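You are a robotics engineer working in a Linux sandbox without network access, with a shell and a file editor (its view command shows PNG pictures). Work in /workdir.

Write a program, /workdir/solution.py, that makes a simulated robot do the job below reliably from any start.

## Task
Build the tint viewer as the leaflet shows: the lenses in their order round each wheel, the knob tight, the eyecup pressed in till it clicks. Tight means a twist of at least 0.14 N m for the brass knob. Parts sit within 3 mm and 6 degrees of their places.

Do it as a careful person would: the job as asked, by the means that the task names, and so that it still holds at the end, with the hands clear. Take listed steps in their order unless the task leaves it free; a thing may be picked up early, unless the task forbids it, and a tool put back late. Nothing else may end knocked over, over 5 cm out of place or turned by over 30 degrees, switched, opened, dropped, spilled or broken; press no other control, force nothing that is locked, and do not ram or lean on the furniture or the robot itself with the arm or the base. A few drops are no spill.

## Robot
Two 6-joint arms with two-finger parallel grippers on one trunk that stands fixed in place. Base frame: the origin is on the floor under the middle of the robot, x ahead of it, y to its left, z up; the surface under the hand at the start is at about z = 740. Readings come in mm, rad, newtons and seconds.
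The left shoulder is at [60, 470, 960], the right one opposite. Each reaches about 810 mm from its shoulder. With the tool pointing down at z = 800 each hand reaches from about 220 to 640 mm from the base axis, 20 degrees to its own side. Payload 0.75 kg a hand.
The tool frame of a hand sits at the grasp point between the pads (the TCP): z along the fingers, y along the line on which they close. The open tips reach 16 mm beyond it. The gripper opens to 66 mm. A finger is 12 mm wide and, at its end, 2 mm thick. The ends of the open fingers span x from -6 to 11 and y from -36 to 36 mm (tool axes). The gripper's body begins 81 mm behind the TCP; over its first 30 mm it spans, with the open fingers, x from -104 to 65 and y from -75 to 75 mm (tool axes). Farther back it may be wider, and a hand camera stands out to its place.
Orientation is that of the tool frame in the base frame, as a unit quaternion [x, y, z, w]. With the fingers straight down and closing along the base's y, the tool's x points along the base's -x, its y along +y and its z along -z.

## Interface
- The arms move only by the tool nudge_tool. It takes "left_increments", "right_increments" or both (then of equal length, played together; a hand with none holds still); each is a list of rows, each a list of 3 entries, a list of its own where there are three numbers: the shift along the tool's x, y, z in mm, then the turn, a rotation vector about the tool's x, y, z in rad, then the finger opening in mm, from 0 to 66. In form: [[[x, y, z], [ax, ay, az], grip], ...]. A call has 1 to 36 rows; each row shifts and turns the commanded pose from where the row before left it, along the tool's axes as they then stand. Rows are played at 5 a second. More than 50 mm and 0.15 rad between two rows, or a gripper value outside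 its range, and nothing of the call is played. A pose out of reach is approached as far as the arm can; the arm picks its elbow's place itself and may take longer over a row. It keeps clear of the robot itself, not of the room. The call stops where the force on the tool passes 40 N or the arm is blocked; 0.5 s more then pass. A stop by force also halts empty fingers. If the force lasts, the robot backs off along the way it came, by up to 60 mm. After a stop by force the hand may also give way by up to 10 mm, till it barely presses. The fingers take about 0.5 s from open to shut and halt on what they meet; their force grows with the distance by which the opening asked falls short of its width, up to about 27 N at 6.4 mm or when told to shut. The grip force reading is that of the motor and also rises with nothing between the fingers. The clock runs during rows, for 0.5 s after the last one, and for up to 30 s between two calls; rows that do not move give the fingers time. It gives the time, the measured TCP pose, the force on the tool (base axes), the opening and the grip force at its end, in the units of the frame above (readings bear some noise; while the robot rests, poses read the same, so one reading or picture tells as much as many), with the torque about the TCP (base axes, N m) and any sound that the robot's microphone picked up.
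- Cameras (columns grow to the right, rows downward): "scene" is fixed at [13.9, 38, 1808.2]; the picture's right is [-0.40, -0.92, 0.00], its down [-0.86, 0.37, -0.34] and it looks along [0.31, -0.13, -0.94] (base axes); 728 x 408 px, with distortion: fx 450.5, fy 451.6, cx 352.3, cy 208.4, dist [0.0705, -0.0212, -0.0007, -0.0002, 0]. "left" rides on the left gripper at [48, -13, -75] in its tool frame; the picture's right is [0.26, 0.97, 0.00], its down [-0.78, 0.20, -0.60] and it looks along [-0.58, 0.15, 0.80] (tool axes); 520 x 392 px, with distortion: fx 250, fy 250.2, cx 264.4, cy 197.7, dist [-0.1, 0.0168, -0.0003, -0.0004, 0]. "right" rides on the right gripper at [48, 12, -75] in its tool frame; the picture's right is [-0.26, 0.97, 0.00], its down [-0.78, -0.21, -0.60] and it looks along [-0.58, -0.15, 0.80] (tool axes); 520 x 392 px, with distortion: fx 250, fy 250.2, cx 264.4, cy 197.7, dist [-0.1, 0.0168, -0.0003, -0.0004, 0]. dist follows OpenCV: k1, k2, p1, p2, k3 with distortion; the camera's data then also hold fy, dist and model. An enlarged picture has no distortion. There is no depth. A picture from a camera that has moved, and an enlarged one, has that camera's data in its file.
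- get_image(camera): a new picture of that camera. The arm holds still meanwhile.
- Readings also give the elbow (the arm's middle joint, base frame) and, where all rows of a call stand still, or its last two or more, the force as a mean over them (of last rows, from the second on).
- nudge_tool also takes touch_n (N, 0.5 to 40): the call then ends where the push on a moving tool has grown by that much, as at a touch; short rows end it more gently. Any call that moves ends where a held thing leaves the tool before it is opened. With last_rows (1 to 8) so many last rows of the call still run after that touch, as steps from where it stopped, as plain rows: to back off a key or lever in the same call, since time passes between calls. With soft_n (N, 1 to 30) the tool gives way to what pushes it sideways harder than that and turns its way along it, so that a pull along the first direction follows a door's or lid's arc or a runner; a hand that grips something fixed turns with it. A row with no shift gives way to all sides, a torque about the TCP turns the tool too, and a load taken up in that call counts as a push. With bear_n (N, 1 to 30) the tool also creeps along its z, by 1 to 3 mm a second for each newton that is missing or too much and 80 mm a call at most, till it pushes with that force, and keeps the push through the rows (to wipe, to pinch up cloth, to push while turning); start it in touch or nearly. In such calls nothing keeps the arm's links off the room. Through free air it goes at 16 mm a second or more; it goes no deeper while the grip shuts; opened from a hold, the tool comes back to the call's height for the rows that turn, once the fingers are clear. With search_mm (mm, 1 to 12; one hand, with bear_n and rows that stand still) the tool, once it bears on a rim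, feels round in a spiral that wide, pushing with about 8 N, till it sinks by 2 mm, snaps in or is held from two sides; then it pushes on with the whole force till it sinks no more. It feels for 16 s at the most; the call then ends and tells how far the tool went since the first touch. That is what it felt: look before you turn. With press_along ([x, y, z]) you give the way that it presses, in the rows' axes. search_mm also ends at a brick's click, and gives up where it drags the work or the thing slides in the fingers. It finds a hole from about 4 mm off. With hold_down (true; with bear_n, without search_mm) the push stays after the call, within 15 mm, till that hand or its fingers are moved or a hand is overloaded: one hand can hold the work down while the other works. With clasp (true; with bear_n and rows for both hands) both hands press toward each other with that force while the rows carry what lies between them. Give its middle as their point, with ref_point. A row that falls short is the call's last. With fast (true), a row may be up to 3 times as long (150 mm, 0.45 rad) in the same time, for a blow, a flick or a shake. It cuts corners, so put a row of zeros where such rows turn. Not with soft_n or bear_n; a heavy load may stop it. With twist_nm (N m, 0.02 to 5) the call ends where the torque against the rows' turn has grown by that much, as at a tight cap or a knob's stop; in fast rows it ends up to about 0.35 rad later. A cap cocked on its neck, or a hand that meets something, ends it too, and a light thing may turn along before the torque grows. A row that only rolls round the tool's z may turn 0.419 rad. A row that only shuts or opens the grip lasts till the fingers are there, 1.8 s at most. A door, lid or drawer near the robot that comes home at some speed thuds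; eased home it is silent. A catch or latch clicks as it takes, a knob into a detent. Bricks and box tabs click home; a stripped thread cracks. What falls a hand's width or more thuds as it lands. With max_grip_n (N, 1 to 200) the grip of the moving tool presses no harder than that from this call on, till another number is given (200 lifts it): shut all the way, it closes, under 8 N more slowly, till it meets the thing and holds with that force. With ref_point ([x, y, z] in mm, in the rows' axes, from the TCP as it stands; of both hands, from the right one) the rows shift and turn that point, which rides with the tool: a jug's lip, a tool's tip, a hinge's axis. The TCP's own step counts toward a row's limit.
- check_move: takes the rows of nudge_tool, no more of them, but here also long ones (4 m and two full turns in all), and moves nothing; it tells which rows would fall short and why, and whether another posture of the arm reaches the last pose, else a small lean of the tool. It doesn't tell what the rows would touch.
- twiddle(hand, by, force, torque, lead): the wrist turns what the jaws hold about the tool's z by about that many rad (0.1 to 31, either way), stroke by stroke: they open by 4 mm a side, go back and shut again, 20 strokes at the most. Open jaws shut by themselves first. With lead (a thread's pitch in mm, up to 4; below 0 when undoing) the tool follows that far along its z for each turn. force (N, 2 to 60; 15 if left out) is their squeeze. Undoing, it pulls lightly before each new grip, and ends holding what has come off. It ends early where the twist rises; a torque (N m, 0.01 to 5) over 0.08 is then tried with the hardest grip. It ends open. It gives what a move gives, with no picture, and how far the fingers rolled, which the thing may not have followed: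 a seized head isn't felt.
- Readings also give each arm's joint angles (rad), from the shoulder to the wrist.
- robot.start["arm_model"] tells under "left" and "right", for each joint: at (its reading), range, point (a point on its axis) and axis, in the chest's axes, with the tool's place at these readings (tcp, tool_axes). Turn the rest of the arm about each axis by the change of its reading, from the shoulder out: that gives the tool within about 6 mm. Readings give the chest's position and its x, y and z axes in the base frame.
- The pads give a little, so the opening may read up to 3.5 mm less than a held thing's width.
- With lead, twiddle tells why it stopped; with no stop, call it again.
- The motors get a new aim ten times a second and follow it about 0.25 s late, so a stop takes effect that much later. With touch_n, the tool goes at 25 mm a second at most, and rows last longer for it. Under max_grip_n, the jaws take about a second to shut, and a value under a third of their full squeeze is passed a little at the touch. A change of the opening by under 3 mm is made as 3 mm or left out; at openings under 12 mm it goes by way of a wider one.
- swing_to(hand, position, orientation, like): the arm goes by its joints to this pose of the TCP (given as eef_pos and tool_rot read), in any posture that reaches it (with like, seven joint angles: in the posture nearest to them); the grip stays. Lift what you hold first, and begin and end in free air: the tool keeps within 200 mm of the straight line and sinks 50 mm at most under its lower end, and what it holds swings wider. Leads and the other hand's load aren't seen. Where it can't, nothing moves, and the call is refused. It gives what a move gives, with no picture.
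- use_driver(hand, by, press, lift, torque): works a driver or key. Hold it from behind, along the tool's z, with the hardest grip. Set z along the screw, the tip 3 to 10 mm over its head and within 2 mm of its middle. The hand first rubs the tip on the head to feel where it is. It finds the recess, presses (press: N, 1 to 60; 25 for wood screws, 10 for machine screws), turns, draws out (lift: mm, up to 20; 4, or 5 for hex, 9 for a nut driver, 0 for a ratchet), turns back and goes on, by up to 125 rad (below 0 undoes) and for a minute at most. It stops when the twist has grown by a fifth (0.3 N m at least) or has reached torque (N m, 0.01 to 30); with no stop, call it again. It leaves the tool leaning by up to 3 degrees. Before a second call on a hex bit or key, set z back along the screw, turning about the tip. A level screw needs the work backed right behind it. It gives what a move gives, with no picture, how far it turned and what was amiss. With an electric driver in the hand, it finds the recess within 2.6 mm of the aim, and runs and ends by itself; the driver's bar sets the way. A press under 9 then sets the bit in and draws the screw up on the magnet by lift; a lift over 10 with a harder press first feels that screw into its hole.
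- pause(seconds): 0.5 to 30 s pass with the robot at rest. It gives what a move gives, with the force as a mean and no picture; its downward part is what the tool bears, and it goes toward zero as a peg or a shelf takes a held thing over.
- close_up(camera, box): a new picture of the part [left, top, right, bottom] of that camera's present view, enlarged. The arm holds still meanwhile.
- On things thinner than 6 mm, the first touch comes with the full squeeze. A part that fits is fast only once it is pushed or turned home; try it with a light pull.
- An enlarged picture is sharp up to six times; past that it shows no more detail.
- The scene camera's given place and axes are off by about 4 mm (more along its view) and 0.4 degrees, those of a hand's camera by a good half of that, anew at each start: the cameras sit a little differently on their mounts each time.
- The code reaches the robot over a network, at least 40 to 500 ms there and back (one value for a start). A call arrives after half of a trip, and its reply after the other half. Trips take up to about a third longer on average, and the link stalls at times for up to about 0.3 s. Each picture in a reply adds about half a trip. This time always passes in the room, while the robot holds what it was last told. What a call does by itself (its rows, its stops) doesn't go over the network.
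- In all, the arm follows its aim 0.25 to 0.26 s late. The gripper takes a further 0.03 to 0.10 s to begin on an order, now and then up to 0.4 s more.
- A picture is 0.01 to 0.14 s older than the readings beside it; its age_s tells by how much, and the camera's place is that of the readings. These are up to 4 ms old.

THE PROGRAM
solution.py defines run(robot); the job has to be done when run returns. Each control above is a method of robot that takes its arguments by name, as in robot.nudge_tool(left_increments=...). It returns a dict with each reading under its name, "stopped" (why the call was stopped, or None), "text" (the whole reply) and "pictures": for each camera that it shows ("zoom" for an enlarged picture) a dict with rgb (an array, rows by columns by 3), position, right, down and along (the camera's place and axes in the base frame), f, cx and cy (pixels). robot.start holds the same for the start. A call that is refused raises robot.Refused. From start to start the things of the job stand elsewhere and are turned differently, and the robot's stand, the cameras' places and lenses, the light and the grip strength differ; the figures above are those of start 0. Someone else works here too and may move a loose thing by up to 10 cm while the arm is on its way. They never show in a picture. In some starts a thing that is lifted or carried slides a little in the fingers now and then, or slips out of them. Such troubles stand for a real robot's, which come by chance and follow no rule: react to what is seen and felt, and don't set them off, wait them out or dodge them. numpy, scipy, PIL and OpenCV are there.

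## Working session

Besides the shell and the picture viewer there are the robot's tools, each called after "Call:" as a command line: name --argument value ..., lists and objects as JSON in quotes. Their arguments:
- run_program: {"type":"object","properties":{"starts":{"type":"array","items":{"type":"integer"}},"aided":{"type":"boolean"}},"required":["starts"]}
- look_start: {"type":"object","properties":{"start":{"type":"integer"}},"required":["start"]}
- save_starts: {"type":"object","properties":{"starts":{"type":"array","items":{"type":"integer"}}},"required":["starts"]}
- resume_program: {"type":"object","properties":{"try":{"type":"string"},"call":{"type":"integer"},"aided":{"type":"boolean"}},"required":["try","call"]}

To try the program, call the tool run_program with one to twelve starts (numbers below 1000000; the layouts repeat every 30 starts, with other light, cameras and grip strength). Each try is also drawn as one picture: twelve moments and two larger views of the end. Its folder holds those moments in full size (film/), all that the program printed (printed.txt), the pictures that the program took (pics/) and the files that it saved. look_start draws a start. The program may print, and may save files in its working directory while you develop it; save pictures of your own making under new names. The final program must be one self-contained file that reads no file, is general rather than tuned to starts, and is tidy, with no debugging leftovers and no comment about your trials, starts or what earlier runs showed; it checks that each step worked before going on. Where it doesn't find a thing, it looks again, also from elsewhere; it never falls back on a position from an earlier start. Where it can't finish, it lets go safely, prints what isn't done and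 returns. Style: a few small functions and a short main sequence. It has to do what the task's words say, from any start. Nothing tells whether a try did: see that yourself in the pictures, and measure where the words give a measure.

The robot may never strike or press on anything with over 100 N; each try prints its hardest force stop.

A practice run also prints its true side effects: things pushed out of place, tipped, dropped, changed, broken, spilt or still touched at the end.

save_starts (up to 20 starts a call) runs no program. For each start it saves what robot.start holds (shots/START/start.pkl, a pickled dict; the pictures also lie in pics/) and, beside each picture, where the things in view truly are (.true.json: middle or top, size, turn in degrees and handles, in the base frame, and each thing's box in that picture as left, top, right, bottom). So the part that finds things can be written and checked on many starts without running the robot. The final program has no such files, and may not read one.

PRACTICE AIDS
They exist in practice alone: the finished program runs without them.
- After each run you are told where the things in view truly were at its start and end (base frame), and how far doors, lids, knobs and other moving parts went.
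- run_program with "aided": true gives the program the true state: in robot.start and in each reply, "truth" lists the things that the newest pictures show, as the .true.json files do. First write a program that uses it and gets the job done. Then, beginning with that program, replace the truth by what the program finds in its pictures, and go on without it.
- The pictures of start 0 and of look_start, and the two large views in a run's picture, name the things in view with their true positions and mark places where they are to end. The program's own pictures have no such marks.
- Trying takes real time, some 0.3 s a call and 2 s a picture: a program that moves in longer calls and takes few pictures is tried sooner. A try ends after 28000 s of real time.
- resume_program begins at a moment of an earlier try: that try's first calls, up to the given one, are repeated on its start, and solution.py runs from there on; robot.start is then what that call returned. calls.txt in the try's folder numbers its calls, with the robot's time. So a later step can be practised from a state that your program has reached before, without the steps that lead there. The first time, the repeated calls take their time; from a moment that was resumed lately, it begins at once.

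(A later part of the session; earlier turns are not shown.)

View /workdir/v/s0.png

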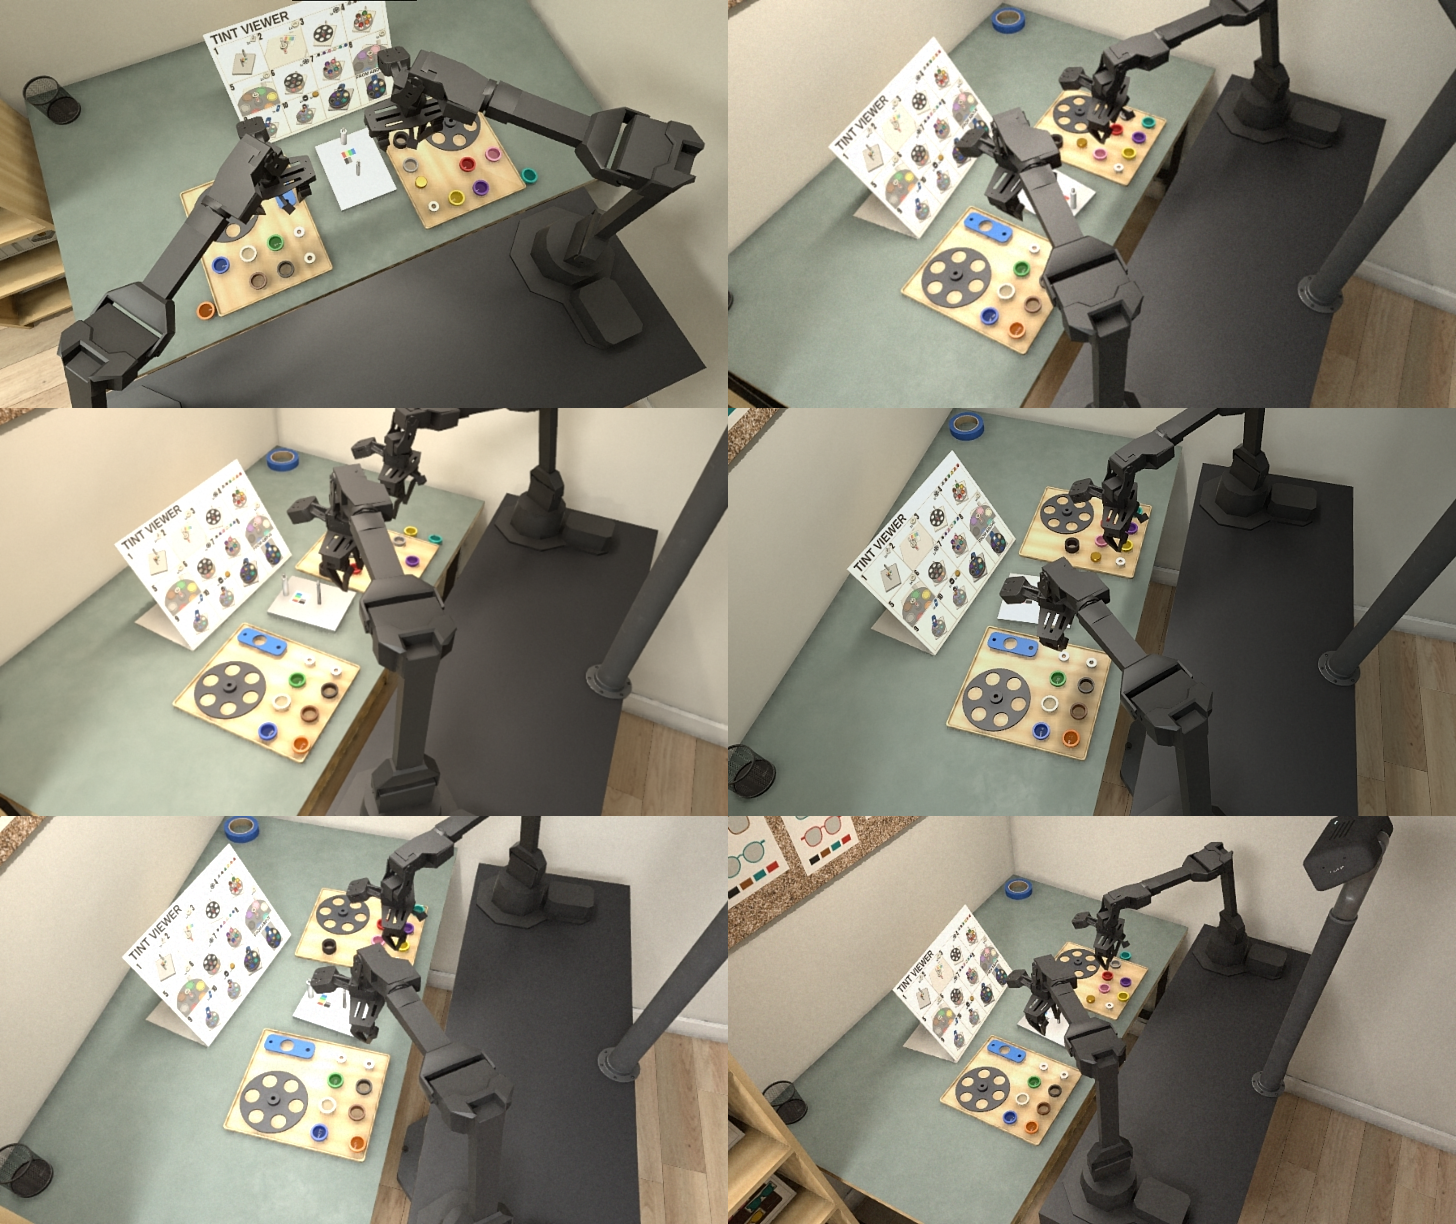

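View /workdir/v/s6.png

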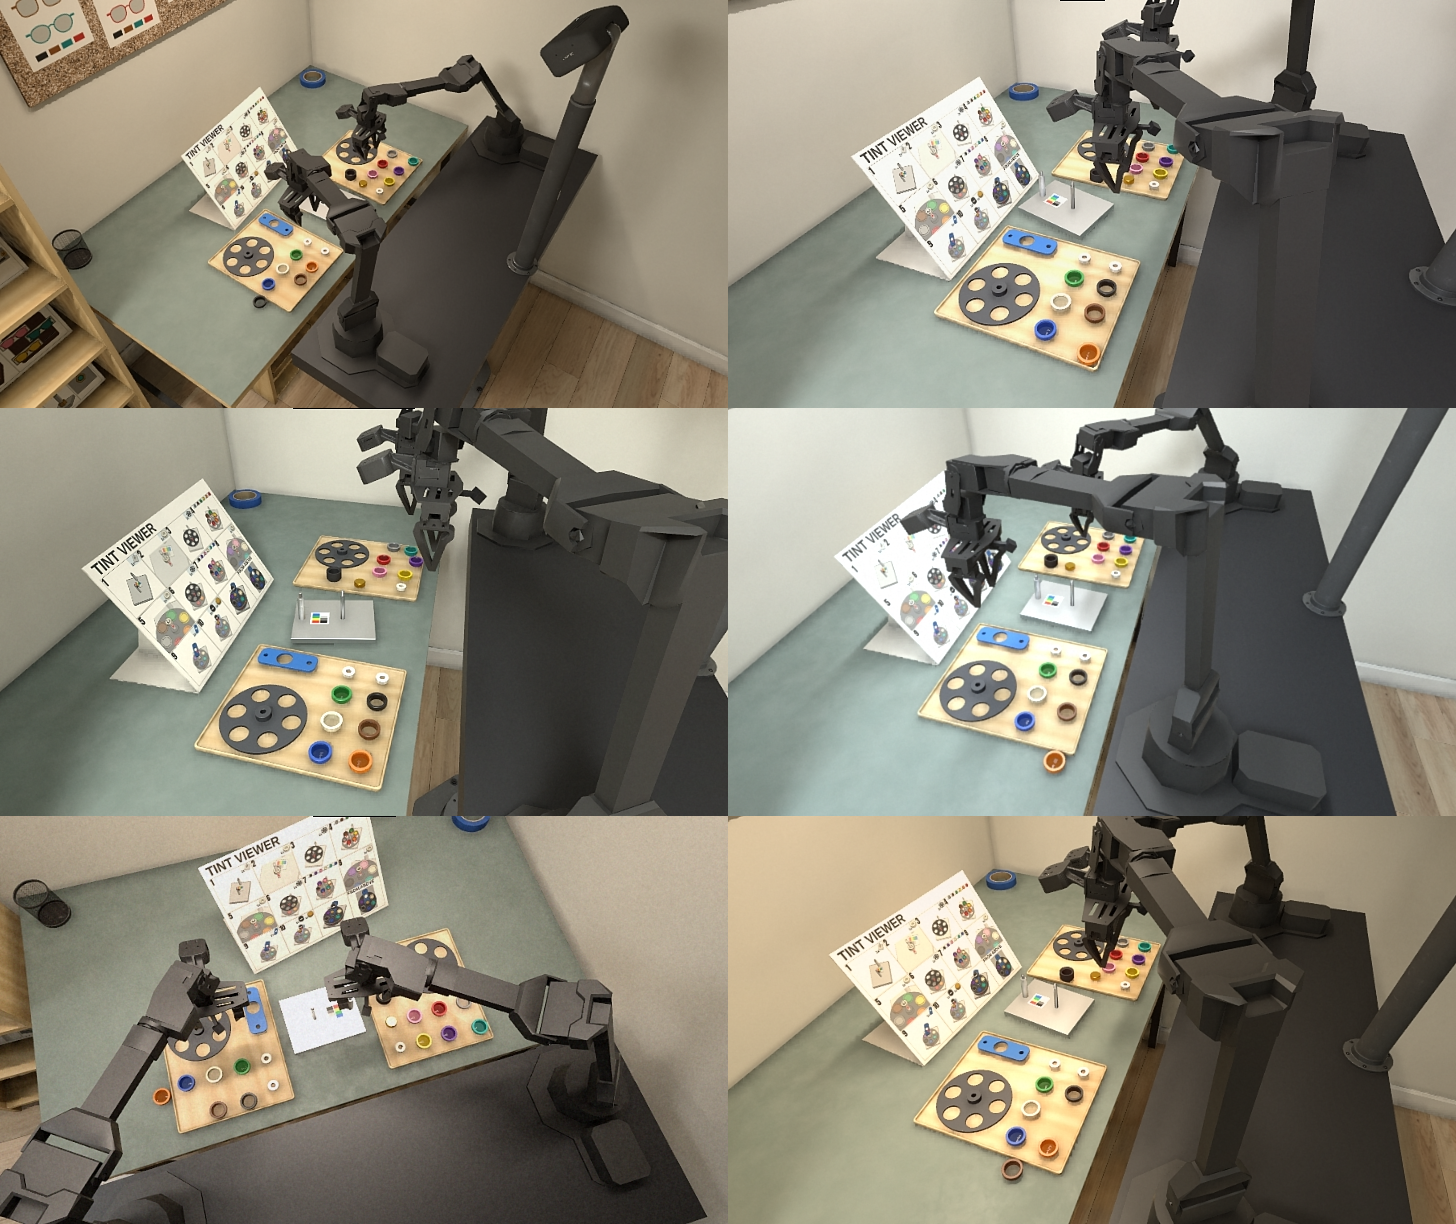

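View /workdir/v/s12.png

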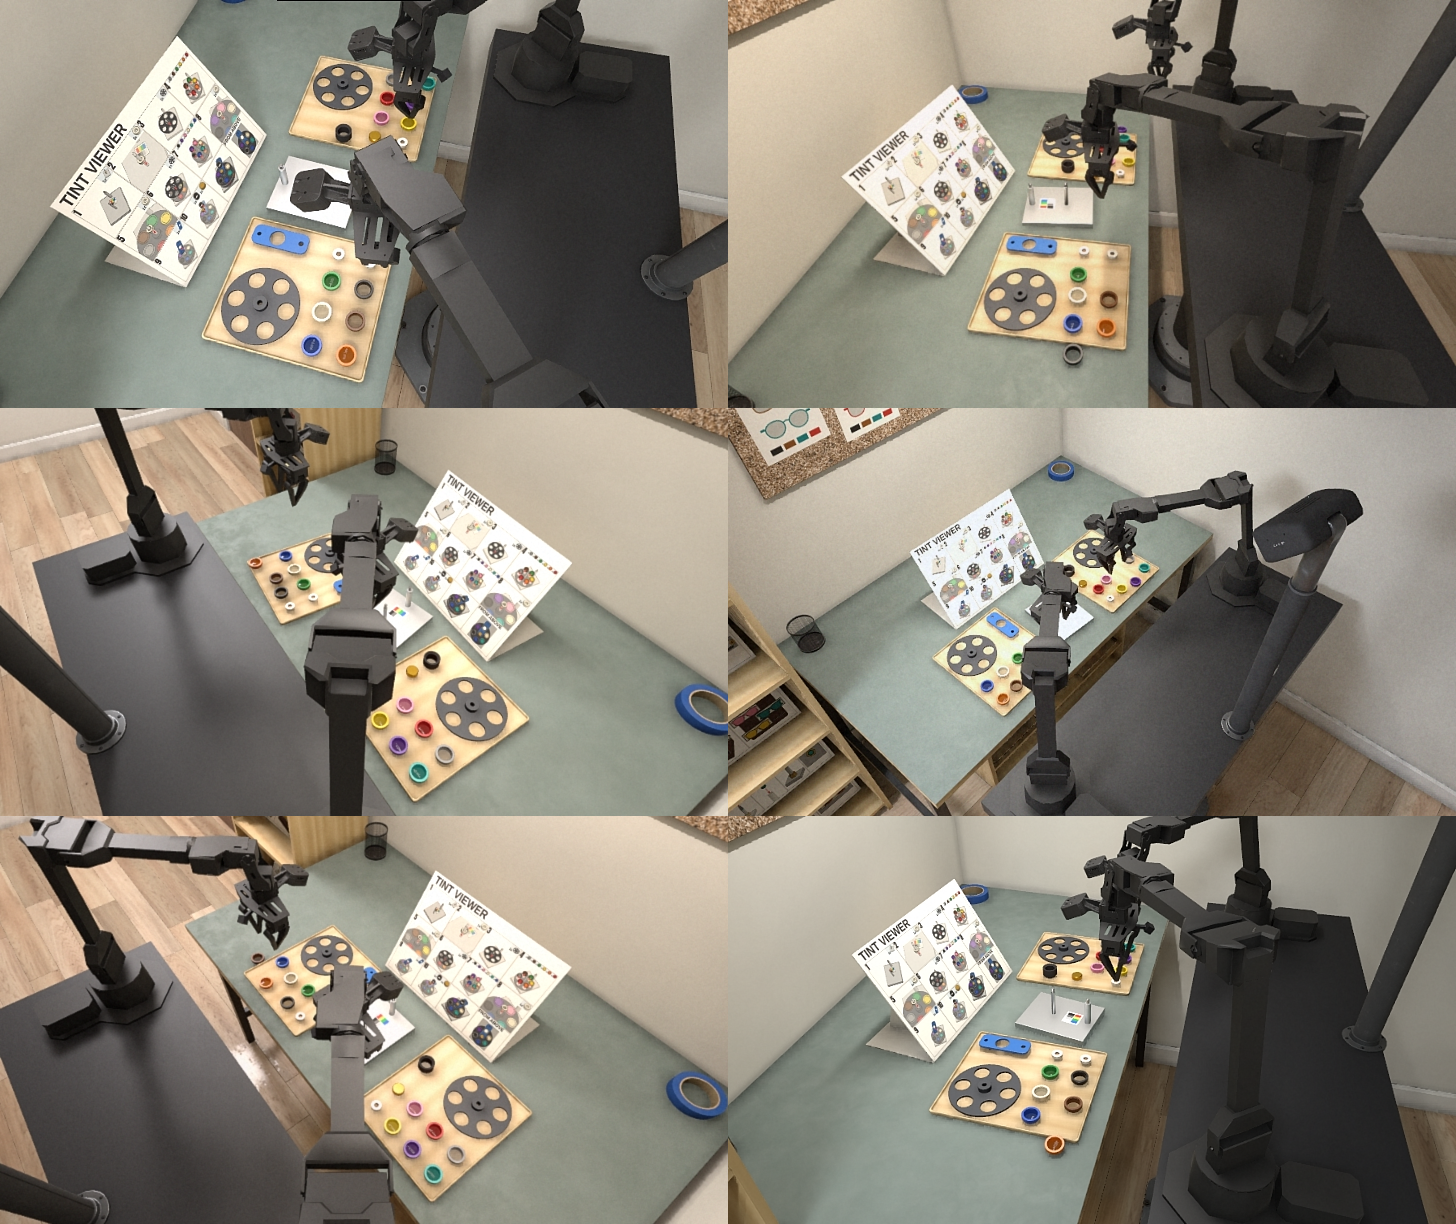

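```bash
cd /workdir; python3 -c "
import json,glob
for i in range(20):
    T={}
    for c in ['scene','left','right']:
        for t in json.load(open(f'shots/{i}/pics/000_{c}.true.json'))['things']:
            T[(t['name'],tuple(t['centre']))]=t
    print('---',i,len(T))
    s=''
    for (n,c),t in T.items():
        n=n.replace(' tint lens','').replace('white ','').replace('lens ','').replace('tint viewer ','')
        s+=f\"{n}({c[0]:.0f},{c[1]:.0f},{c[2]:.0f}\"+(f\" y{t['yaw']:.0f}\" if t['yaw']!=-90 else '')+(f\" T{t['tilt']}\" if t['tilt'] else '')+') '
    print(s)
"
```

```text
--- 0 16
base(463,-158,787 y-91) spacer(289,34,755) spacer(359,34,755) spacer(289,-294,755) wheel(483,180,754) red(357,-424,752) orange(271,295,747 y-6) yellow(287,-356,752) green(357,96,752) brown(287,164,752) grey(413,-291,752 y-158) wheel(483,-440,754) blue(357,232,752) teal(269,-550,749 y10 T9) cream(357,164,752) pink(356,-497,752 y-91) 
--- 1 16
base(460,-31,787 y82) spacer(339,134,755) spacer(409,134,755) spacer(339,-194,755) wheel(533,280,754) red(407,-324,752) orange(337,332,752) yellow(337,-256,752) green(407,196,752) brown(337,264,752) grey(407,-392,752) wheel(533,-340,754) blue(407,332,752) teal(337,-392,752) cream(407,264,752) pink(406,-217,752 y-12) 
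--- 2 16
base(506,1,787 y-84) spacer(341,177,755 y-89) spacer(411,178,755 y-89) spacer(339,-144,755) wheel(533,326,754 y-89) red(467,-171,752 y-10) orange(314,380,752 y148) yellow(397,-405,747 y70) green(408,240,752 y-89) brown(337,307,752 y-89) grey(407,-342,752) wheel(533,-290,754) blue(393,384,752 y-123) teal(316,-399,749 y63 T9) cream(407,308,752 y-89) pink(407,-206,752) 
--- 3 16
base(520,-65,787 y-84) spacer(339,84,755) spacer(409,84,755) spacer(339,-244,755) wheel(533,230,754) red(407,-374,752) orange(337,282,752) yellow(337,-306,752) green(407,146,752) brown(337,214,752) grey(399,-452,752 y118) wheel(533,-390,754) blue(407,282,752) teal(337,-442,752) cream(407,214,752) pink(407,-306,752) 
--- 4 16
base(459,-62,787 y-98) spacer(337,91,755) spacer(407,91,755) spacer(339,-244,755) wheel(531,238,754) red(407,-374,752) orange(316,293,752 y-180) yellow(337,-306,752) green(405,153,752) brown(335,221,752) grey(407,-442,752) wheel(533,-390,754) blue(405,289,752) teal(321,-452,752 y158) cream(405,221,752) pink(407,-306,752) 
--- 5 16
base(474,-2,787 y-94) spacer(339,178,755) spacer(409,178,755) spacer(339,-144,755) wheel(532,325,754) red(407,-274,752) orange(336,376,752) yellow(316,-205,752 y-150) green(407,240,752) brown(336,308,752) grey(407,-342,752) wheel(533,-290,754) blue(406,376,752) teal(396,-404,747 y-54) cream(406,308,752) pink(390,-212,752 y-142) 
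--- 6 16
base(448,49,787 y-87) spacer(339,234,755) spacer(409,234,755) spacer(339,-94,755) wheel(533,380,754) red(407,-224,752) orange(337,307,752 y-94) yellow(337,-156,752) green(407,296,752) brown(337,364,752) grey(407,-292,752) wheel(533,-240,754) blue(407,432,752) teal(319,-299,752 y3) cream(407,364,752) pink(407,-156,752) 
--- 7 16
base(520,-74,787 y-103) spacer(339,84,755) spacer(409,84,755) spacer(339,-244,755) wheel(533,230,754) red(407,-374,752) orange(317,299,752 y-152) yellow(337,-306,752) green(407,146,752) brown(337,214,752) grey(407,-442,752) wheel(533,-390,754) blue(407,282,752) teal(333,-455,752 y53) cream(407,214,752) pink(407,-306,752) 
--- 8 16
base(475,-73,787 y-77) spacer(332,96,755 y-92) spacer(402,94,755 y-92) spacer(339,-244,755) wheel(530,237,754 y-92) red(407,-374,752) orange(335,294,752 y-92) yellow(337,-306,752) green(401,156,752 y-92) brown(333,226,752 y-92) grey(390,-454,752 y-179) wheel(533,-390,754) blue(405,292,752 y-92) teal(337,-442,752) cream(403,224,752 y-92) pink(407,-306,752) 
--- 9 16
base(388,70,787 y-93) spacer(289,234,755) spacer(359,234,755) spacer(289,-94,755) wheel(483,380,754) red(357,-224,752) orange(274,494,747 y168) yellow(287,-156,752) green(357,296,752) brown(284,388,752 y-156) grey(357,-292,752) wheel(483,-240,754) blue(357,432,752) teal(287,-292,752) cream(357,364,752) pink(357,-156,752) 
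--- 10 16
base(426,21,787 y-179) spacer(289,184,755) spacer(359,184,755) spacer(289,-144,755) wheel(483,330,754) red(357,-274,752) orange(343,444,747 y-8) yellow(287,-206,752) green(357,246,752) brown(271,322,752 y53) grey(357,-342,752) wheel(483,-290,754) blue(357,382,752) teal(281,-355,752 y7) cream(357,314,752) pink(357,-206,752) 
--- 11 16
base(501,3,787 y-97) spacer(339,184,755) spacer(409,184,755) spacer(339,-144,755) wheel(533,330,754) red(407,-274,752) orange(337,382,752) yellow(337,-206,752) green(407,246,752) brown(383,444,747 y-14) grey(407,-342,752) wheel(533,-290,754) blue(407,382,752) teal(337,-342,752) cream(407,314,752) pink(407,-206,752) 
--- 12 16
base(505,-57,787 y-91) spacer(339,84,755) spacer(409,84,755) spacer(339,-244,755) wheel(533,230,754) red(407,-374,752) orange(337,282,752) yellow(337,-306,752) green(407,146,752) brown(337,214,752) grey(407,-442,752) wheel(533,-390,754) blue(407,282,752) teal(315,-451,752 y93) cream(407,214,752) pink(407,-306,752) 
--- 13 16
base(500,23,787 y-84) spacer(339,184,755) spacer(409,184,755) spacer(339,-144,755) wheel(533,330,754) red(407,-274,752) orange(337,382,752) yellow(316,-206,752 y4) green(413,256,752 y173) brown(337,314,752) wheel(533,-290,754) blue(407,382,752) teal(337,-342,752) cream(407,314,752) pink(378,-202,752 y92) purple(350,-400,749 y-89 T9) 
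--- 14 16
base(477,-37,787 y-79) spacer(279,153,755 y-96) spacer(349,147,755 y-96) spacer(289,-196,755 y-91) wheel(487,280,754 y-96) red(355,-327,752 y-91) orange(276,366,752 y-144) yellow(286,-258,752 y-91) green(353,208,752 y-96) brown(298,274,752 y-110) grey(355,-395,752 y-91) wheel(481,-344,754 y-91) blue(366,344,752 y-96) teal(285,-394,752 y-91) cream(360,276,752 y-96) pink(356,-259,752 y-91) 
--- 15 16
base(480,-27,787 y-96) spacer(389,134,755) spacer(459,134,755) spacer(389,-194,755) wheel(583,280,754) red(449,-202,752 y-176) orange(387,332,752) yellow(387,-256,752) green(457,196,752) brown(389,273,752 y-92) grey(457,-392,752) wheel(583,-340,754) blue(457,332,752) teal(387,-392,752) cream(457,264,752) pink(457,-256,752) 
--- 16 16
base(518,38,787 y-89) spacer(389,184,755) spacer(459,184,755) spacer(389,-144,755) wheel(583,330,754) red(457,-274,752) orange(377,344,752 y-102) yellow(387,-206,752) green(457,246,752) brown(408,444,747 y143) grey(457,-342,752) wheel(583,-290,754) blue(457,382,752) teal(387,-342,752) cream(442,313,752 y-179) pink(457,-206,752) 
--- 17 16
base(495,-15,787 y82) spacer(389,134,755) spacer(459,134,755) spacer(388,-203,755 y-89) wheel(583,280,754) red(457,-332,752 y-89) orange(386,392,749 y-145 T8) yellow(386,-265,752 y-89) green(457,196,752) brown(379,279,752 y-162) grey(458,-400,752 y-89) wheel(583,-347,754 y-89) blue(457,332,752) teal(388,-401,752 y-89) cream(457,264,752) pink(456,-264,752 y-89) 
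--- 18 16
base(501,-114,787 y-83) spacer(389,34,755) spacer(459,34,755) spacer(389,-294,755) wheel(583,180,754) red(457,-424,752) orange(387,232,752) yellow(387,-356,752) green(457,96,752) brown(387,164,752) grey(457,-492,752) wheel(583,-440,754) blue(457,232,752) teal(455,-552,747 y175) cream(457,164,752) pink(447,-300,752 y75) 
--- 19 16
base(550,-20,787 y-86) spacer(389,134,755) spacer(459,134,755) spacer(386,-195,755 y-88) wheel(583,280,754) red(459,-322,752 y-88) orange(387,332,752) yellow(386,-257,752 y-88) green(457,196,752) brown(369,266,752 y20) grey(462,-390,752 y-88) wheel(585,-333,754 y-88) blue(457,332,752) teal(371,-408,752 y-136) cream(449,257,752 y128) pink(456,-254,752 y-88) 
```

```bash
cd /workdir
cat > solution.py <<'EOF'
import numpy as np, pickle
from scipy.spatial.transform import Rotation as Rot
def run(robot):
    def show(tag,r,h='left'):
        R=Rot.from_quat(r[h+'_tool_rot'])
        e=(R*Rot.from_quat([0,1,0,0]).inv()).as_rotvec(degrees=True)
        print(tag,r['t'],r[h+'_eef_pos'],np.round(e,1),r[h+'_ft_force'],r[h+'_joint angles'],r['stopped'])
    def n(tag,rows,**k):
        r=robot.nudge_tool(left_increments=rows,**k); show(tag,r); return r
    Z=[[0,0,0],[0,0,0],66]
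    show('start',robot.start)
    n('z',[Z]);n('z',[Z])
    n('x-40',[[[-40,0,0],[0,0,0],66]])
    n('z',[Z]);n('z',[Z])
    n('x+40',[[[40,0,0],[0,0,0],66]])
    n('z',[Z]);n('z',[Z])
    n('down120',[[[0,0,40],[0,0,0],66]]*3)
    n('z',[Z]);n('z',[Z])
    for ax in range(3):
        for s in (1,-1):
            for i in range(6):
                d=[0,0,0]; d[ax]=s*1.0
                n(str(d),[[d,[0,0,0],66]])
    for ax in range(3):
        for s in (1,-1):
            for i in range(3):
                d=[0,0,0]; d[ax]=s*0.02
                n('rot'+str(d),[[[0,0,0],d,66]])
    r=robot.get_image(camera='left'); print(r.keys(), r['text'])
    r=robot.pause(seconds=2); show('pause',r)
    r=robot.check_move(left_increments=[[[0,0,0],[0,0,3.5],66]]); print(r)
EOF
```

```text
(no output)
```

Call:
run_program --starts '[0]'

```text
start 0: the program ran to its end; ended at 59 s after 68 calls; force stops 0; side effects: none; picture: runs/003_start0/film.png
truly, at the start (base frame, mm): tint viewer base middle [463.0, -158.0, 787.0], turned -91.0 degrees; white spacer middle [289.0, 34.0, 755.0], turned -90.0 degrees; white spacer middle [359.0, 34.0, 755.0], turned -90.0 degrees; white spacer middle [289.0, -294.0, 755.0], turned -90.0 degrees; lens wheel middle [483.0, 180.0, 754.0], turned -90.0 degrees; red tint lens middle [357.0, -424.0, 752.0], turned -90.0 degrees; orange tint lens middle [271.0, 295.0, 747.0], turned -6.0 degrees; yellow tint lens middle [287.0, -356.0, 752.0], turned -90.0 degrees; green tint lens middle [357.0, 96.0, 752.0], turned -90.0 degrees; brown tint lens middle [287.0, 164.0, 752.0], turned -90.0 degrees; grey tint lens middle [413.0, -291.0, 752.0], turned -158.0 degrees; lens wheel middle [483.0, -440.0, 754.0], turned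 -90.0 degrees; blue tint lens middle [357.0, 232.0, 752.0], turned -90.0 degrees; teal tint lens middle [269.0, -550.0, 749.0], turned 10.0 degrees; cream tint lens middle [357.0, 164.0, 752.0], turned -90.0 degrees; pink tint lens middle [356.0, -497.0, 752.0], turned -91.0 degrees
truly, at the end (base frame, mm): tint viewer base middle [463.0, -158.0, 787.0], turned -91.0 degrees; white spacer middle [289.0, 34.0, 755.0], turned -90.0 degrees; white spacer middle [359.0, 34.0, 755.0], turned -90.0 degrees; white spacer middle [289.0, -294.0, 755.0], turned -90.0 degrees; lens wheel middle [483.0, 180.0, 754.0], turned -90.0 degrees; red tint lens middle [357.0, -424.0, 752.0], turned -90.0 degrees; orange tint lens middle [271.0, 295.0, 747.0], turned -6.0 degrees; yellow tint lens middle [287.0, -356.0, 752.0], turned -90.0 degrees; green tint lens middle [357.0, 96.0, 752.0], turned -90.0 degrees; brown tint lens middle [287.0, 164.0, 752.0], turned -90.0 degrees; grey tint lens middle [413.0, -291.0, 752.0], turned -158.0 degrees; lens wheel middle [483.0, -440.0, 754.0], turned -90.0 degrees; blue tint lens middle [357.0, 232.0, 752.0], turned -90.0 degrees; teal tint lens middle [269.0, -550.0, 749.0], turned 10.0 degrees; cream tint lens middle [357.0, 164.0, 752.0], turned -90.0 degrees; pink tint lens middle [356.0, -497.0, 752.0], turned -91.0 degrees
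 1.232, 0.007, 1.297, 0.965] None
rot[0.02, 0, 0] 41.9 [345.7, 48.4, 880.8] [-0.8  1.1 -0.1] [2.8, -3.9, 0.6] [0.965, 0.62, 0.0, 1.253, 0.024, 1.269, 0.955] None
rot[0.02, 0, 0] 42.8 [345.1, 48.5, 880.0] [-1.6  0.9 -0.3] [3.0, -4.2, -0.8] [0.965, 0.611, 0.0, 1.272, 0.03, 1.246, 0.949] None
rot[-0.02, 0, 0] 43.6 [344.8, 50.3, 881.5] [-0.9  1.1 -0.5] [0.3, 0.2, -1.3] [0.965, 0.611, 0.0, 1.267, 0.026, 1.262, 0.948] None
rot[-0.02, 0, 0] 44.5 [347.2, 50.9, 886.4] [-0.3  0.6 -0.5] [-1.0, 1.5, 0.2] [0.965, 0.611, 0.0, 1.25, 0.012, 1.283, 0.955] None
rot[-0.02, 0, 0] 45.3 [348.2, 49.9, 890.9] [ 0.2  0.5 -0.3] [-2.3, 3.2, 0.1] [0.967, 0.614, 0.0, 1.225, 0.005, 1.309, 0.96] None
rot[0, 0.02, 0] 46.1 [346.3, 49.0, 891.9] [ 0.5  1.4 -0.3] [-2.6, 2.0, -0.5] [0.967, 0.623, 0.0, 1.21, 0.017, 1.33, 0.956] None
rot[0, 0.02, 0] 47.0 [346.6, 48.8, 891.6] [ 0.5  2.4 -0.3] [-2.8, 3.3, -0.2] [0.962, 0.632, 0.0, 1.194, 0.033, 1.346, 0.944] None
rot[0, 0.02, 0] 47.8 [347.3, 48.7, 891.4] [ 0.5  3.8 -0.6] [-3.2, 3.1, -0.2] [0.953, 0.646, 0.0, 1.171, 0.049, 1.372, 0.934] None
rot[0, -0.02, 0] 48.7 [349.6, 48.3, 891.2] [ 0.6  2.7 -0.5] [2.1, -1.3, 0.9] [0.956, 0.646, 0.0, 1.171, 0.035, 1.363, 0.941] None
rot[0, -0.02, 0] 49.5 [348.0, 48.8, 885.1] [ 0.9  2.2 -0.3] [1.4, -3.1, 0.7] [0.962, 0.646, 0.0, 1.192, 0.024, 1.339, 0.949] None
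rot[0, -0.02, 0] 50.4 [348.2, 49.0, 881.7] [ 1.4  1.3 -0.1] [2.8, -3.5, 0.3] [0.969, 0.646, 0.0, 1.204, 0.005, 1.325, 0.963] None
rot[0, 0, 0.02] 51.2 [348.6, 49.3, 881.5] [ 1.4  1.1 -0.8] [2.8, -2.6, 0.1] [0.969, 0.646, 0.0, 1.204, 0.003, 1.323, 0.953] None
rot[0, 0, 0.02] 52.0 [349.1, 49.6, 881.6] [ 1.4  1.1 -1.9] [3.2, -3.5, -0.8] [0.969, 0.646, 0.0, 1.206, 0.002, 1.323, 0.934] None
rot[0, 0, 0.02] 52.9 [347.9, 49.2, 881.1] [ 1.5  1.  -3.1] [4.2, -3.7, -0.1] [0.97, 0.646, 0.0, 1.206, 0.0, 1.323, 0.916] None
rot[0, 0, -0.02] 53.7 [347.4, 49.6, 879.4] [ 1.5  1.  -3. ] [3.5, -4.9, -0.6] [0.97, 0.644, 0.0, 1.213, 0.0, 1.316, 0.918] None
rot[0, 0, -0.02] 54.6 [347.6, 49.7, 879.4] [ 1.5  1.  -1.5] [2.1, -2.2, -1.7] [0.97, 0.644, 0.0, 1.213, 0.0, 1.316, 0.944] None
rot[0, 0, -0.02] 55.5 [347.1, 49.8, 879.3] [ 1.4  1.  -0.6] [0.8, -2.9, -1.8] [0.97, 0.642, 0.0, 1.216, 0.002, 1.312, 0.962] None
dict_keys(['stopped', 'text', 'taken', 'pictures']) taken
pause 58.4 [347.4, 50.0, 879.3] [ 1.5  0.9 -0.2] [0.9, -1.4, -1.3] [0.97, 0.642, 0.0, 1.216, 0.0, 1.312, 0.967] None
{'stopped': None, 'text': 'every row is in reach', 'every row is in reach': '', 'pictures': {}}
```

```bash
cd /workdir; cat runs/003_start0/printed.txt | head -52
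```

```text
start 0.0 [348.8, 47.2, 1008.4] [ 0.7  0.6 -0.2] [-0.6, 0.7, -0.4] [0.97, 0.593, 0.0, 0.867, 0.002, 1.698, 0.965] None
z 0.8 [348.5, 47.6, 1008.4] [ 0.8  0.7 -0.2] [-2.3, 2.9, -0.9] [0.97, 0.593, 0.0, 0.867, 0.002, 1.7, 0.965] None
z 1.7 [348.5, 47.6, 1008.4] [ 0.8  0.7 -0.2] [-2.3, 2.6, -1.8] [0.97, 0.593, 0.0, 0.867, 0.002, 1.7, 0.965] None
x-40 2.6 [389.1, 48.3, 1012.0] [0.6 0.5 0.1] [-3.4, 4.1, -1.8] [0.908, 0.74, 0.0, 0.595, 0.002, 1.822, 0.909] None
z 3.5 [389.2, 48.0, 1012.2] [0.6 0.5 0.1] [-3.9, 4.6, -2.2] [0.908, 0.742, 0.0, 0.59, 0.002, 1.824, 0.909] None
z 4.3 [389.2, 48.0, 1012.2] [0.6 0.5 0.1] [-2.8, 4.0, -2.3] [0.908, 0.742, 0.0, 0.59, 0.002, 1.824, 0.909] None
x+40 5.1 [348.6, 45.1, 1000.5] [ 1.7  1.1 -0.7] [2.5, -4.9, 1.8] [0.974, 0.62, 0.0, 0.852, 0.002, 1.709, 0.962] None
z 6.0 [348.1, 46.4, 999.0] [ 1.8  1.3 -0.6] [4.4, -5.1, 1.6] [0.974, 0.614, 0.0, 0.864, 0.002, 1.703, 0.963] None
z 6.8 [348.1, 46.4, 999.0] [ 1.8  1.3 -0.6] [3.8, -5.0, 1.5] [0.974, 0.614, 0.0, 0.864, 0.002, 1.703, 0.963] None
down120 8.1 [347.7, 46.6, 898.3] [ 0.3  0.3 -0.5] [-0.5, 0.3, 0.3] [0.974, 0.62, 0.0, 1.194, 0.002, 1.339, 0.963] None
z 8.9 [347.8, 46.4, 897.8] [ 0.3  0.3 -0.5] [0.1, 0.0, 1.0] [0.974, 0.62, 0.0, 1.196, 0.002, 1.335, 0.963] None
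z 9.8 [347.8, 46.5, 897.8] [ 0.3  0.3 -0.5] [0.8, 0.2, 1.3] [0.974, 0.62, 0.0, 1.196, 0.002, 1.335, 0.963] None
[1.0, 0, 0] 10.6 [347.7, 46.8, 896.4] [ 0.3  0.3 -0.3] [0.3, -1.3, 1.2] [0.974, 0.62, 0.0, 1.199, 0.002, 1.332, 0.965] None
[1.0, 0, 0] 11.4 [346.9, 47.8, 894.4] [ 0.6  0.3 -0.3] [1.6, -0.7, 1.1] [0.974, 0.62, 0.0, 1.206, 0.002, 1.328, 0.965] None
[1.0, 0, 0] 12.4 [346.4, 48.7, 893.1] [ 0.7  0.5 -0.3] [0.5, -0.4, 0.9] [0.974, 0.62, 0.0, 1.213, 0.002, 1.325, 0.967] None
[1.0, 0, 0] 13.2 [346.3, 48.8, 893.0] [ 0.7  0.5 -0.2] [0.7, -0.9, 1.1] [0.974, 0.618, 0.0, 1.213, 0.002, 1.325, 0.969] None
[1.0, 0, 0] 14.1 [345.1, 48.6, 892.0] [ 0.8  0.6 -0.2] [1.8, -2.0, 0.7] [0.976, 0.618, 0.0, 1.215, 0.002, 1.325, 0.97] None
[1.0, 0, 0] 14.9 [343.6, 48.7, 890.6] [ 0.9  0.6 -0.2] [1.2, -1.6, 0.0] [0.977, 0.618, 0.0, 1.222, 0.002, 1.321, 0.974] None
[-1.0, 0, 0] 15.8 [343.6, 48.7, 890.5] [ 0.9  0.6 -0.2] [0.7, -1.0, 1.3] [0.977, 0.618, 0.0, 1.222, 0.002, 1.321, 0.974] None
[-1.0, 0, 0] 16.6 [343.6, 48.7, 890.6] [ 0.9  0.6 -0.2] [-0.5, 0.2, -0.7] [0.977, 0.618, 0.0, 1.222, 0.002, 1.321, 0.974] None
[-1.0, 0, 0] 17.4 [343.6, 48.7, 890.5] [ 0.9  0.6 -0.2] [-0.7, 0.2, 0.8] [0.977, 0.618, 0.0, 1.222, 0.002, 1.321, 0.974] None
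[-1.0, 0, 0] 18.3 [343.6, 48.7, 890.5] [ 0.9  0.6 -0.2] [-0.6, 1.5, 0.8] [0.977, 0.618, 0.0, 1.222, 0.002, 1.321, 0.974] None
[-1.0, 0, 0] 19.1 [343.9, 48.4, 891.0] [ 0.8  0.6 -0.3] [-1.7, 2.7, -0.1] [0.977, 0.62, 0.0, 1.22, 0.002, 1.321, 0.972] None
[-1.0, 0, 0] 20.0 [344.8, 48.5, 891.3] [ 0.7  0.5 -0.2] [-2.6, 3.1, -0.5] [0.976, 0.62, 0.0, 1.218, 0.002, 1.321, 0.97] None
[0, 1.0, 0] 20.8 [344.9, 48.6, 891.3] [ 0.7  0.5 -0.3] [-0.9, 0.9, 0.4] [0.976, 0.62, 0.0, 1.218, 0.002, 1.321, 0.97] None
[0, 1.0, 0] 21.7 [346.1, 49.2, 891.3] [ 0.7  0.5 -0.2] [-1.2, -0.3, 0.3] [0.974, 0.62, 0.0, 1.218, 0.002, 1.321, 0.969] None
[0, 1.0, 0] 22.5 [346.6, 49.7, 891.3] [ 0.7  0.5 -0.2] [1.0, -1.2, -0.2] [0.972, 0.618, 0.0, 1.218, 0.002, 1.321, 0.967] None
[0, 1.0, 0] 23.4 [345.3, 51.1, 888.9] [ 1.   0.7 -0.2] [1.2, -3.1, 0.2] [0.972, 0.618, 0.0, 1.227, 0.002, 1.318, 0.967] None
[0, 1.0, 0] 24.2 [345.2, 54.1, 884.2] [ 1.3  0.9 -0.3] [3.1, -2.4, -0.5] [0.97, 0.618, 0.0, 1.244, 0.002, 1.307, 0.963] None
[0, 1.0, 0] 25.1 [345.5, 54.9, 882.6] [ 1.3  0.9 -0.2] [2.4, -3.5, 1.0] [0.967, 0.618, 0.0, 1.25, 0.002, 1.302, 0.962] None
[0, -1.0, 0] 25.9 [345.6, 54.9, 882.6] [ 1.3  0.9 -0.2] [0.0, -0.1, -0.6] [0.967, 0.618, 0.0, 1.25, 0.002, 1.302, 0.962] None
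[0, -1.0, 0] 26.7 [346.3, 53.9, 883.8] [ 1.1  0.8 -0.2] [-0.1, 1.4, -0.7] [0.967, 0.618, 0.0, 1.244, 0.002, 1.302, 0.962] None
[0, -1.0, 0] 27.6 [347.3, 52.3, 886.0] [ 0.8  0.6 -0.2] [-0.5, 2.4, -0.4] [0.967, 0.618, 0.0, 1.237, 0.002, 1.304, 0.962] None
[0, -1.0, 0] 28.4 [348.0, 51.6, 887.9] [ 0.7  0.5 -0.2] [-1.6, 2.5, -0.9] [0.967, 0.618, 0.0, 1.23, 0.002, 1.309, 0.962] None
[0, -1.0, 0] 29.3 [349.0, 50.4, 889.3] [ 0.5  0.3 -0.2] [-1.6, 1.9, 0.0] [0.967, 0.618, 0.0, 1.225, 0.002, 1.309, 0.962] None
[0, -1.0, 0] 30.1 [348.9, 49.9, 890.2] [ 0.3  0.3 -0.2] [-2.0, 1.7, 0.6] [0.969, 0.618, 0.0, 1.222, 0.002, 1.311, 0.963] None
[0, 0, 1.0] 31.0 [348.7, 49.8, 890.2] [ 0.3  0.3 -0.2] [0.2, 1.7, -0.1] [0.969, 0.618, 0.0, 1.222, 0.002, 1.311, 0.963] None
[0, 0, 1.0] 31.8 [348.7, 49.8, 890.2] [ 0.3  0.3 -0.2] [-0.7, 0.8, 0.2] [0.969, 0.618, 0.0, 1.222, 0.002, 1.311, 0.963] None
[0, 0, 1.0] 32.6 [348.7, 49.8, 890.2] [ 0.3  0.3 -0.2] [-0.3, 0.9, 1.2] [0.969, 0.618, 0.0, 1.222, 0.002, 1.311, 0.963] None
[0, 0, 1.0] 33.5 [348.9, 49.5, 890.2] [ 0.3  0.3 -0.2] [-0.3, 0.0, 0.3] [0.969, 0.618, 0.0, 1.222, 0.002, 1.309, 0.963] None
[0, 0, 1.0] 34.3 [349.3, 49.3, 889.5] [ 0.3  0.2 -0.2] [-1.2, 0.7, 1.1] [0.969, 0.62, 0.0, 1.222, 0.002, 1.307, 0.963] None
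[0, 0, 1.0] 35.2 [349.1, 49.5, 887.9] [ 0.5  0.3 -0.2] [-0.9, 1.7, 0.2] [0.969, 0.623, 0.0, 1.222, 0.002, 1.307, 0.965] None
[0, 0, -1.0] 36.0 [348.9, 49.4, 887.4] [ 0.5  0.3 -0.2] [-0.3, -0.3, 1.4] [0.969, 0.623, 0.0, 1.222, 0.002, 1.306, 0.965] None
[0, 0, -1.0] 36.9 [348.9, 49.4, 887.4] [ 0.5  0.3 -0.2] [-1.4, 0.5, 0.9] [0.969, 0.623, 0.0, 1.222, 0.002, 1.306, 0.965] None
[0, 0, -1.0] 37.7 [348.9, 49.4, 887.4] [ 0.5  0.3 -0.2] [0.8, -0.9, 0.2] [0.969, 0.623, 0.0, 1.222, 0.002, 1.306, 0.965] None
[0, 0, -1.0] 38.5 [348.9, 49.4, 887.4] [ 0.5  0.3 -0.2] [-0.2, 0.4, 0.3] [0.969, 0.623, 0.0, 1.222, 0.002, 1.306, 0.965] None
[0, 0, -1.0] 39.4 [348.9, 49.4, 887.4] [ 0.5  0.3 -0.2] [0.1, -0.7, -0.2] [0.969, 0.623, 0.0, 1.222, 0.002, 1.306, 0.965] None
[0, 0, -1.0] 40.2 [348.6, 49.9, 887.4] [ 0.6  0.3 -0.2] [0.0, -0.1, 0.6] [0.969, 0.623, 0.0, 1.222, 0.002, 1.309, 0.965] None
rot[0.02, 0, 0] 41.1 [347.3, 49.5, 885.0] [ 0.3  0.6 -0.1] [1.8, -3.1, -0.5] [0.969, 0.623, 0.0, 1.232, 0.007, 1.297, 0.965] None
rot[0.02, 0, 0] 41.9 [345.7, 48.4, 880.8] [-0.8  1.1 -0.1] [2.8, -3.9, 0.6] [0.965, 0.62, 0.0, 1.253, 0.024, 1.269, 0.955] None
rot[0.02, 0, 0] 42.8 [345.1, 48.5, 880.0] [-1.6  0.9 -0.3] [3.0, -4.2, -0.8] [0.965, 0.611, 0.0, 1.272, 0.03, 1.246, 0.949] None
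rot[-0.02, 0, 0] 43.6 [344.8, 50.3, 881.5] [-0.9  1.1 -0.5] [0.3, 0.2, -1.3] [0.965, 0.611, 0.0, 1.267, 0.026, 1.262, 0.948] None
```

```bash
cd /workdir; mkdir -p dev; cat > dev/base.py <<'EOF'
import numpy as np, pickle, cv2
from scipy.spatial.transform import Rotation as Rot
np.set_printoptions(suppress=True, precision=2, linewidth=200)
DOWN=np.diag([-1.,1,-1])
def Rz(a): return Rot.from_rotvec([0,0,a]).as_matrix()
def Ry(a): return Rot.from_rotvec([0,a,0]).as_matrix()
def Rx(a): return Rot.from_rotvec([a,0,0]).as_matrix()
LOG=[]
def save():
    pickle.dump(LOG,open('log.pkl','wb'))
class Arm:
    def __init__(s,robot,h):
        s.r=robot; s.h=h; s.take(robot.start); s.cp=s.p.copy(); s.cR=s.R.copy(); s.grip=66
    def take(s,r):
        s.last=r; s.p=np.array(r[s.h+'_eef_pos']); s.R=Rot.from_quat(r[s.h+'_tool_rot']).as_matrix(); s.q=np.array(r[s.h+'_joint angles'])
        s.F=np.array(r[s.h+'_ft_force']); s.gap=r[s.h+'_finger_gap']
    def rows(s,p,R,step=45,n=None):
        w=Rot.from_matrix(s.cR.T@R).as_rotvec()
        n=n or max(1,int(np.ceil(max(np.linalg.norm(p-s.cp)/step,np.linalg.norm(w)/0.14))))
        d=(p-s.cp)/n; out=[]
        for i in range(n):
            out.append([(s.cR.T@d).tolist(),(w/n).tolist(),s.grip]); s.cp=s.cp+d; s.cR=s.cR@Rot.from_rotvec(w/n).as_matrix()
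        return out
    def play(s,rows,tag='',**k):
        r=s.r.nudge_tool(**{s.h+'_increments':rows},**k); s.take(r)
        LOG.append(dict(kind='move',tag=tag,h=s.h,cp=s.cp.copy(),cR=s.cR.copy(),rows=rows,k=k,r={a:b for a,b in r.items() if a!='pictures'}))
        if r['stopped']: print('STOP',r['stopped'])
        return r
    def go(s,p,R=None,step=45,still=1,tag='',**k):
        R=s.cR if R is None else R
        return s.play(s.rows(np.array(p,float),R,step)+[[[0,0,0],[0,0,0],s.grip]]*still,tag,**k)
    def pic(s,box=None,tag=''):
        r=s.r.get_image(camera=s.h) if box is None else s.r.close_up(camera=s.h,box=[float(b) for b in box])
        P=r['pictures'][s.h if box is None else 'zoom']
        LOG.append(dict(kind='pic',tag=tag,h=s.h,pic=P,box=box,r={a:b for a,b in s.last.items() if a!='pictures'},truth=r.get('truth')))
        return P
    def cam(s):
        c=s.r.start['pictures'][s.h]; R0=Rot.from_quat(s.r.start[s.h+'_tool_rot']).as_matrix(); p0=np.array(s.r.start[s.h+'_eef_pos'])
        return s.p+s.R@R0.T@(c['position']-p0), s.R@R0.T@np.array([c['right'],c['down'],c['along']]).T
    def px(s,X):
        c,M=s.cam(); v=M.T@(np.array(X)-c); x=v[:2]/v[2]; r2=x@x
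        return x*(1-0.1*r2+0.0168*r2*r2)*250+[264.4,197.7], 250/v[2]
    def zoom(s,X,rad,tag=''):
        (u,v),k=s.px(X); r=max(rad*k,32)
        return s.pic([max(0,u-r*1.33),max(0,v-r),min(520,u+r*1.33),min(392,v+r)],tag)
EOF
cat dev/base.py - > solution.py <<'EOF'
def run(robot):
    L=Arm(robot,'left'); Rr=Arm(robot,'right')
    Rr.go([330,-450,1000],DOWN)
    def view(A,X,back,up,rad,tag,yaw=0,pitch=0):
        R=Rz(yaw)@Ry(-pitch)@DOWN
        A.go(np.array(X)+Rz(yaw)@np.array([-back,0,up]),R)
        A.pic(tag=tag); A.zoom(X,rad,tag)
    view(L,[483,180,754],20,110,100,'wheel')
    view(L,[483,180,754],20,50,40,'hub')
    view(L,[483,45,750],20,100,80,'bridge')
    view(L,[357,96,752],0,50,32,'green')
    view(L,[359,34,755],0,40,25,'spacer')
    view(L,[359,34,755],50,35,25,'spacer side',pitch=0.5)
    view(L,[357,96,752],70,45,32,'green side',pitch=0.5)
    L.go([330,100,950],DOWN)
    view(L,[271,295,747],0,50,32,'orange',yaw=0)
    L.go([300,400,950],DOWN)
    Rr.go([400,-200,950],DOWN)
    view(Rr,[463,-158,790],20,130,110,'base')
    view(Rr,[463,-158,800],80,60,60,'base side',pitch=0.5)
    Rr.zoom([450,-158,825],20,'axle')
    Rr.zoom([545,-158,825],20,'post')
    Rr.go([400,-290,900],DOWN)
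    view(Rr,[483,-294,760],0,60,35,'eyecup')
    view(Rr,[359,-294,755],0,45,28,'knob')
    view(Rr,[359,-294,755],60,35,28,'knob side',pitch=0.5)
    Rr.zoom([483,-294,760],35,'eyecup side')
    Rr.go([350,-290,900],DOWN)
    save()
EOF
```

```text
(no output)
```

Call:
run_program --starts '[0]' --aided true

```text
start 0: the program ran to its end; ended at 37 s after 48 calls; force stops 0; side effects: none; picture: runs/004_start0/film.png
truly, at the start (base frame, mm): tint viewer base middle [463.0, -158.0, 787.0], turned -91.0 degrees; white spacer middle [289.0, 34.0, 755.0], turned -90.0 degrees; white spacer middle [359.0, 34.0, 755.0], turned -90.0 degrees; white spacer middle [289.0, -294.0, 755.0], turned -90.0 degrees; lens wheel middle [483.0, 180.0, 754.0], turned -90.0 degrees; red tint lens middle [357.0, -424.0, 752.0], turned -90.0 degrees; orange tint lens middle [271.0, 295.0, 747.0], turned -6.0 degrees; yellow tint lens middle [287.0, -356.0, 752.0], turned -90.0 degrees; green tint lens middle [357.0, 96.0, 752.0], turned -90.0 degrees; brown tint lens middle [287.0, 164.0, 752.0], turned -90.0 degrees; grey tint lens middle [413.0, -291.0, 752.0], turned -158.0 degrees; lens wheel middle [483.0, -440.0, 754.0], turned -90.0 degrees; blue tint lens middle [357.0, 232.0, 752.0], turned -90.0 degrees; teal tint lens middle [269.0, -550.0, 749.0], turned 10.0 degrees; cream tint lens middle [357.0, 164.0, 752.0], turned -90.0 degrees; pink tint lens middle [356.0, -497.0, 752.0], turned -91.0 degrees
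truly, at the end (base frame, mm): tint viewer base middle [463.0, -158.0, 787.0], turned -91.0 degrees; white spacer middle [289.0, 34.0, 755.0], turned -90.0 degrees; white spacer middle [359.0, 34.0, 755.0], turned -90.0 degrees; white spacer middle [289.0, -294.0, 755.0], turned -90.0 degrees; lens wheel middle [483.0, 180.0, 754.0], turned -90.0 degrees; red tint lens middle [357.0, -424.0, 752.0], turned -90.0 degrees; orange tint lens middle [271.0, 295.0, 747.0], turned -6.0 degrees; yellow tint lens middle [287.0, -356.0, 752.0], turned -90.0 degrees; green tint lens middle [357.0, 96.0, 752.0], turned -90.0 degrees; brown tint lens middle [287.0, 164.0, 752.0], turned -90.0 degrees; grey tint lens middle [413.0, -291.0, 752.0], turned -158.0 degrees; lens wheel middle [483.0, -440.0, 754.0], turned -90.0 degrees; blue tint lens middle [357.0, 232.0, 752.0], turned -90.0 degrees; teal tint lens middle [269.0, -550.0, 749.0], turned 10.0 degrees; cream tint lens middle [357.0, 164.0, 752.0], turned -90.0 degrees; pink tint lens middle [356.0, -497.0, 752.0], turned -91.0 degrees
```

```bash
cd /workdir; cat > dev/sheet.py <<'EOF'
import sys,pickle,cv2,numpy as np
def sheet(ims,cols,out,labels=None,scale=1.0):
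    h,w=ims[0].shape[:2]; w=int(w*scale);h=int(h*scale)
    T=[]
    for i,m in enumerate(ims):
        m=cv2.resize(np.ascontiguousarray(m),(w,h),interpolation=cv2.INTER_AREA)
        if labels: cv2.putText(m,str(labels[i]),(4,16),0,0.5,(0,0,0),3); cv2.putText(m,str(labels[i]),(4,16),0,0.5,(0,255,255),1)
        T.append(m)
    while len(T)%cols: T.append(np.zeros_like(T[0]))
    cv2.imwrite(out,np.vstack([np.hstack(T[i:i+cols]) for i in range(0,len(T),cols)]))
if __name__=='__main__':
    L=[e for e in pickle.load(open(sys.argv[1]+'/log.pkl','rb')) if e['kind']=='pic']
    idx=eval(sys.argv[2]); cols=int(sys.argv[3]) if len(sys.argv)>3 else 3; sc=float(sys.argv[4]) if len(sys.argv)>4 else 1
    idx=[i for i in idx if i<len(L)]
    sheet([L[i]['pic']['rgb'][::-1,::-1,::-1] for i in idx],cols,'v/a.png',[f"{i} {L[i]['tag']}" for i in idx],sc)
    print(len(L))
EOF
ls runs/; python3 dev/sheet.py runs/004_start0 "range(0,12)" 3
```

```text
002_start0
003_start0
004_start0
29
```

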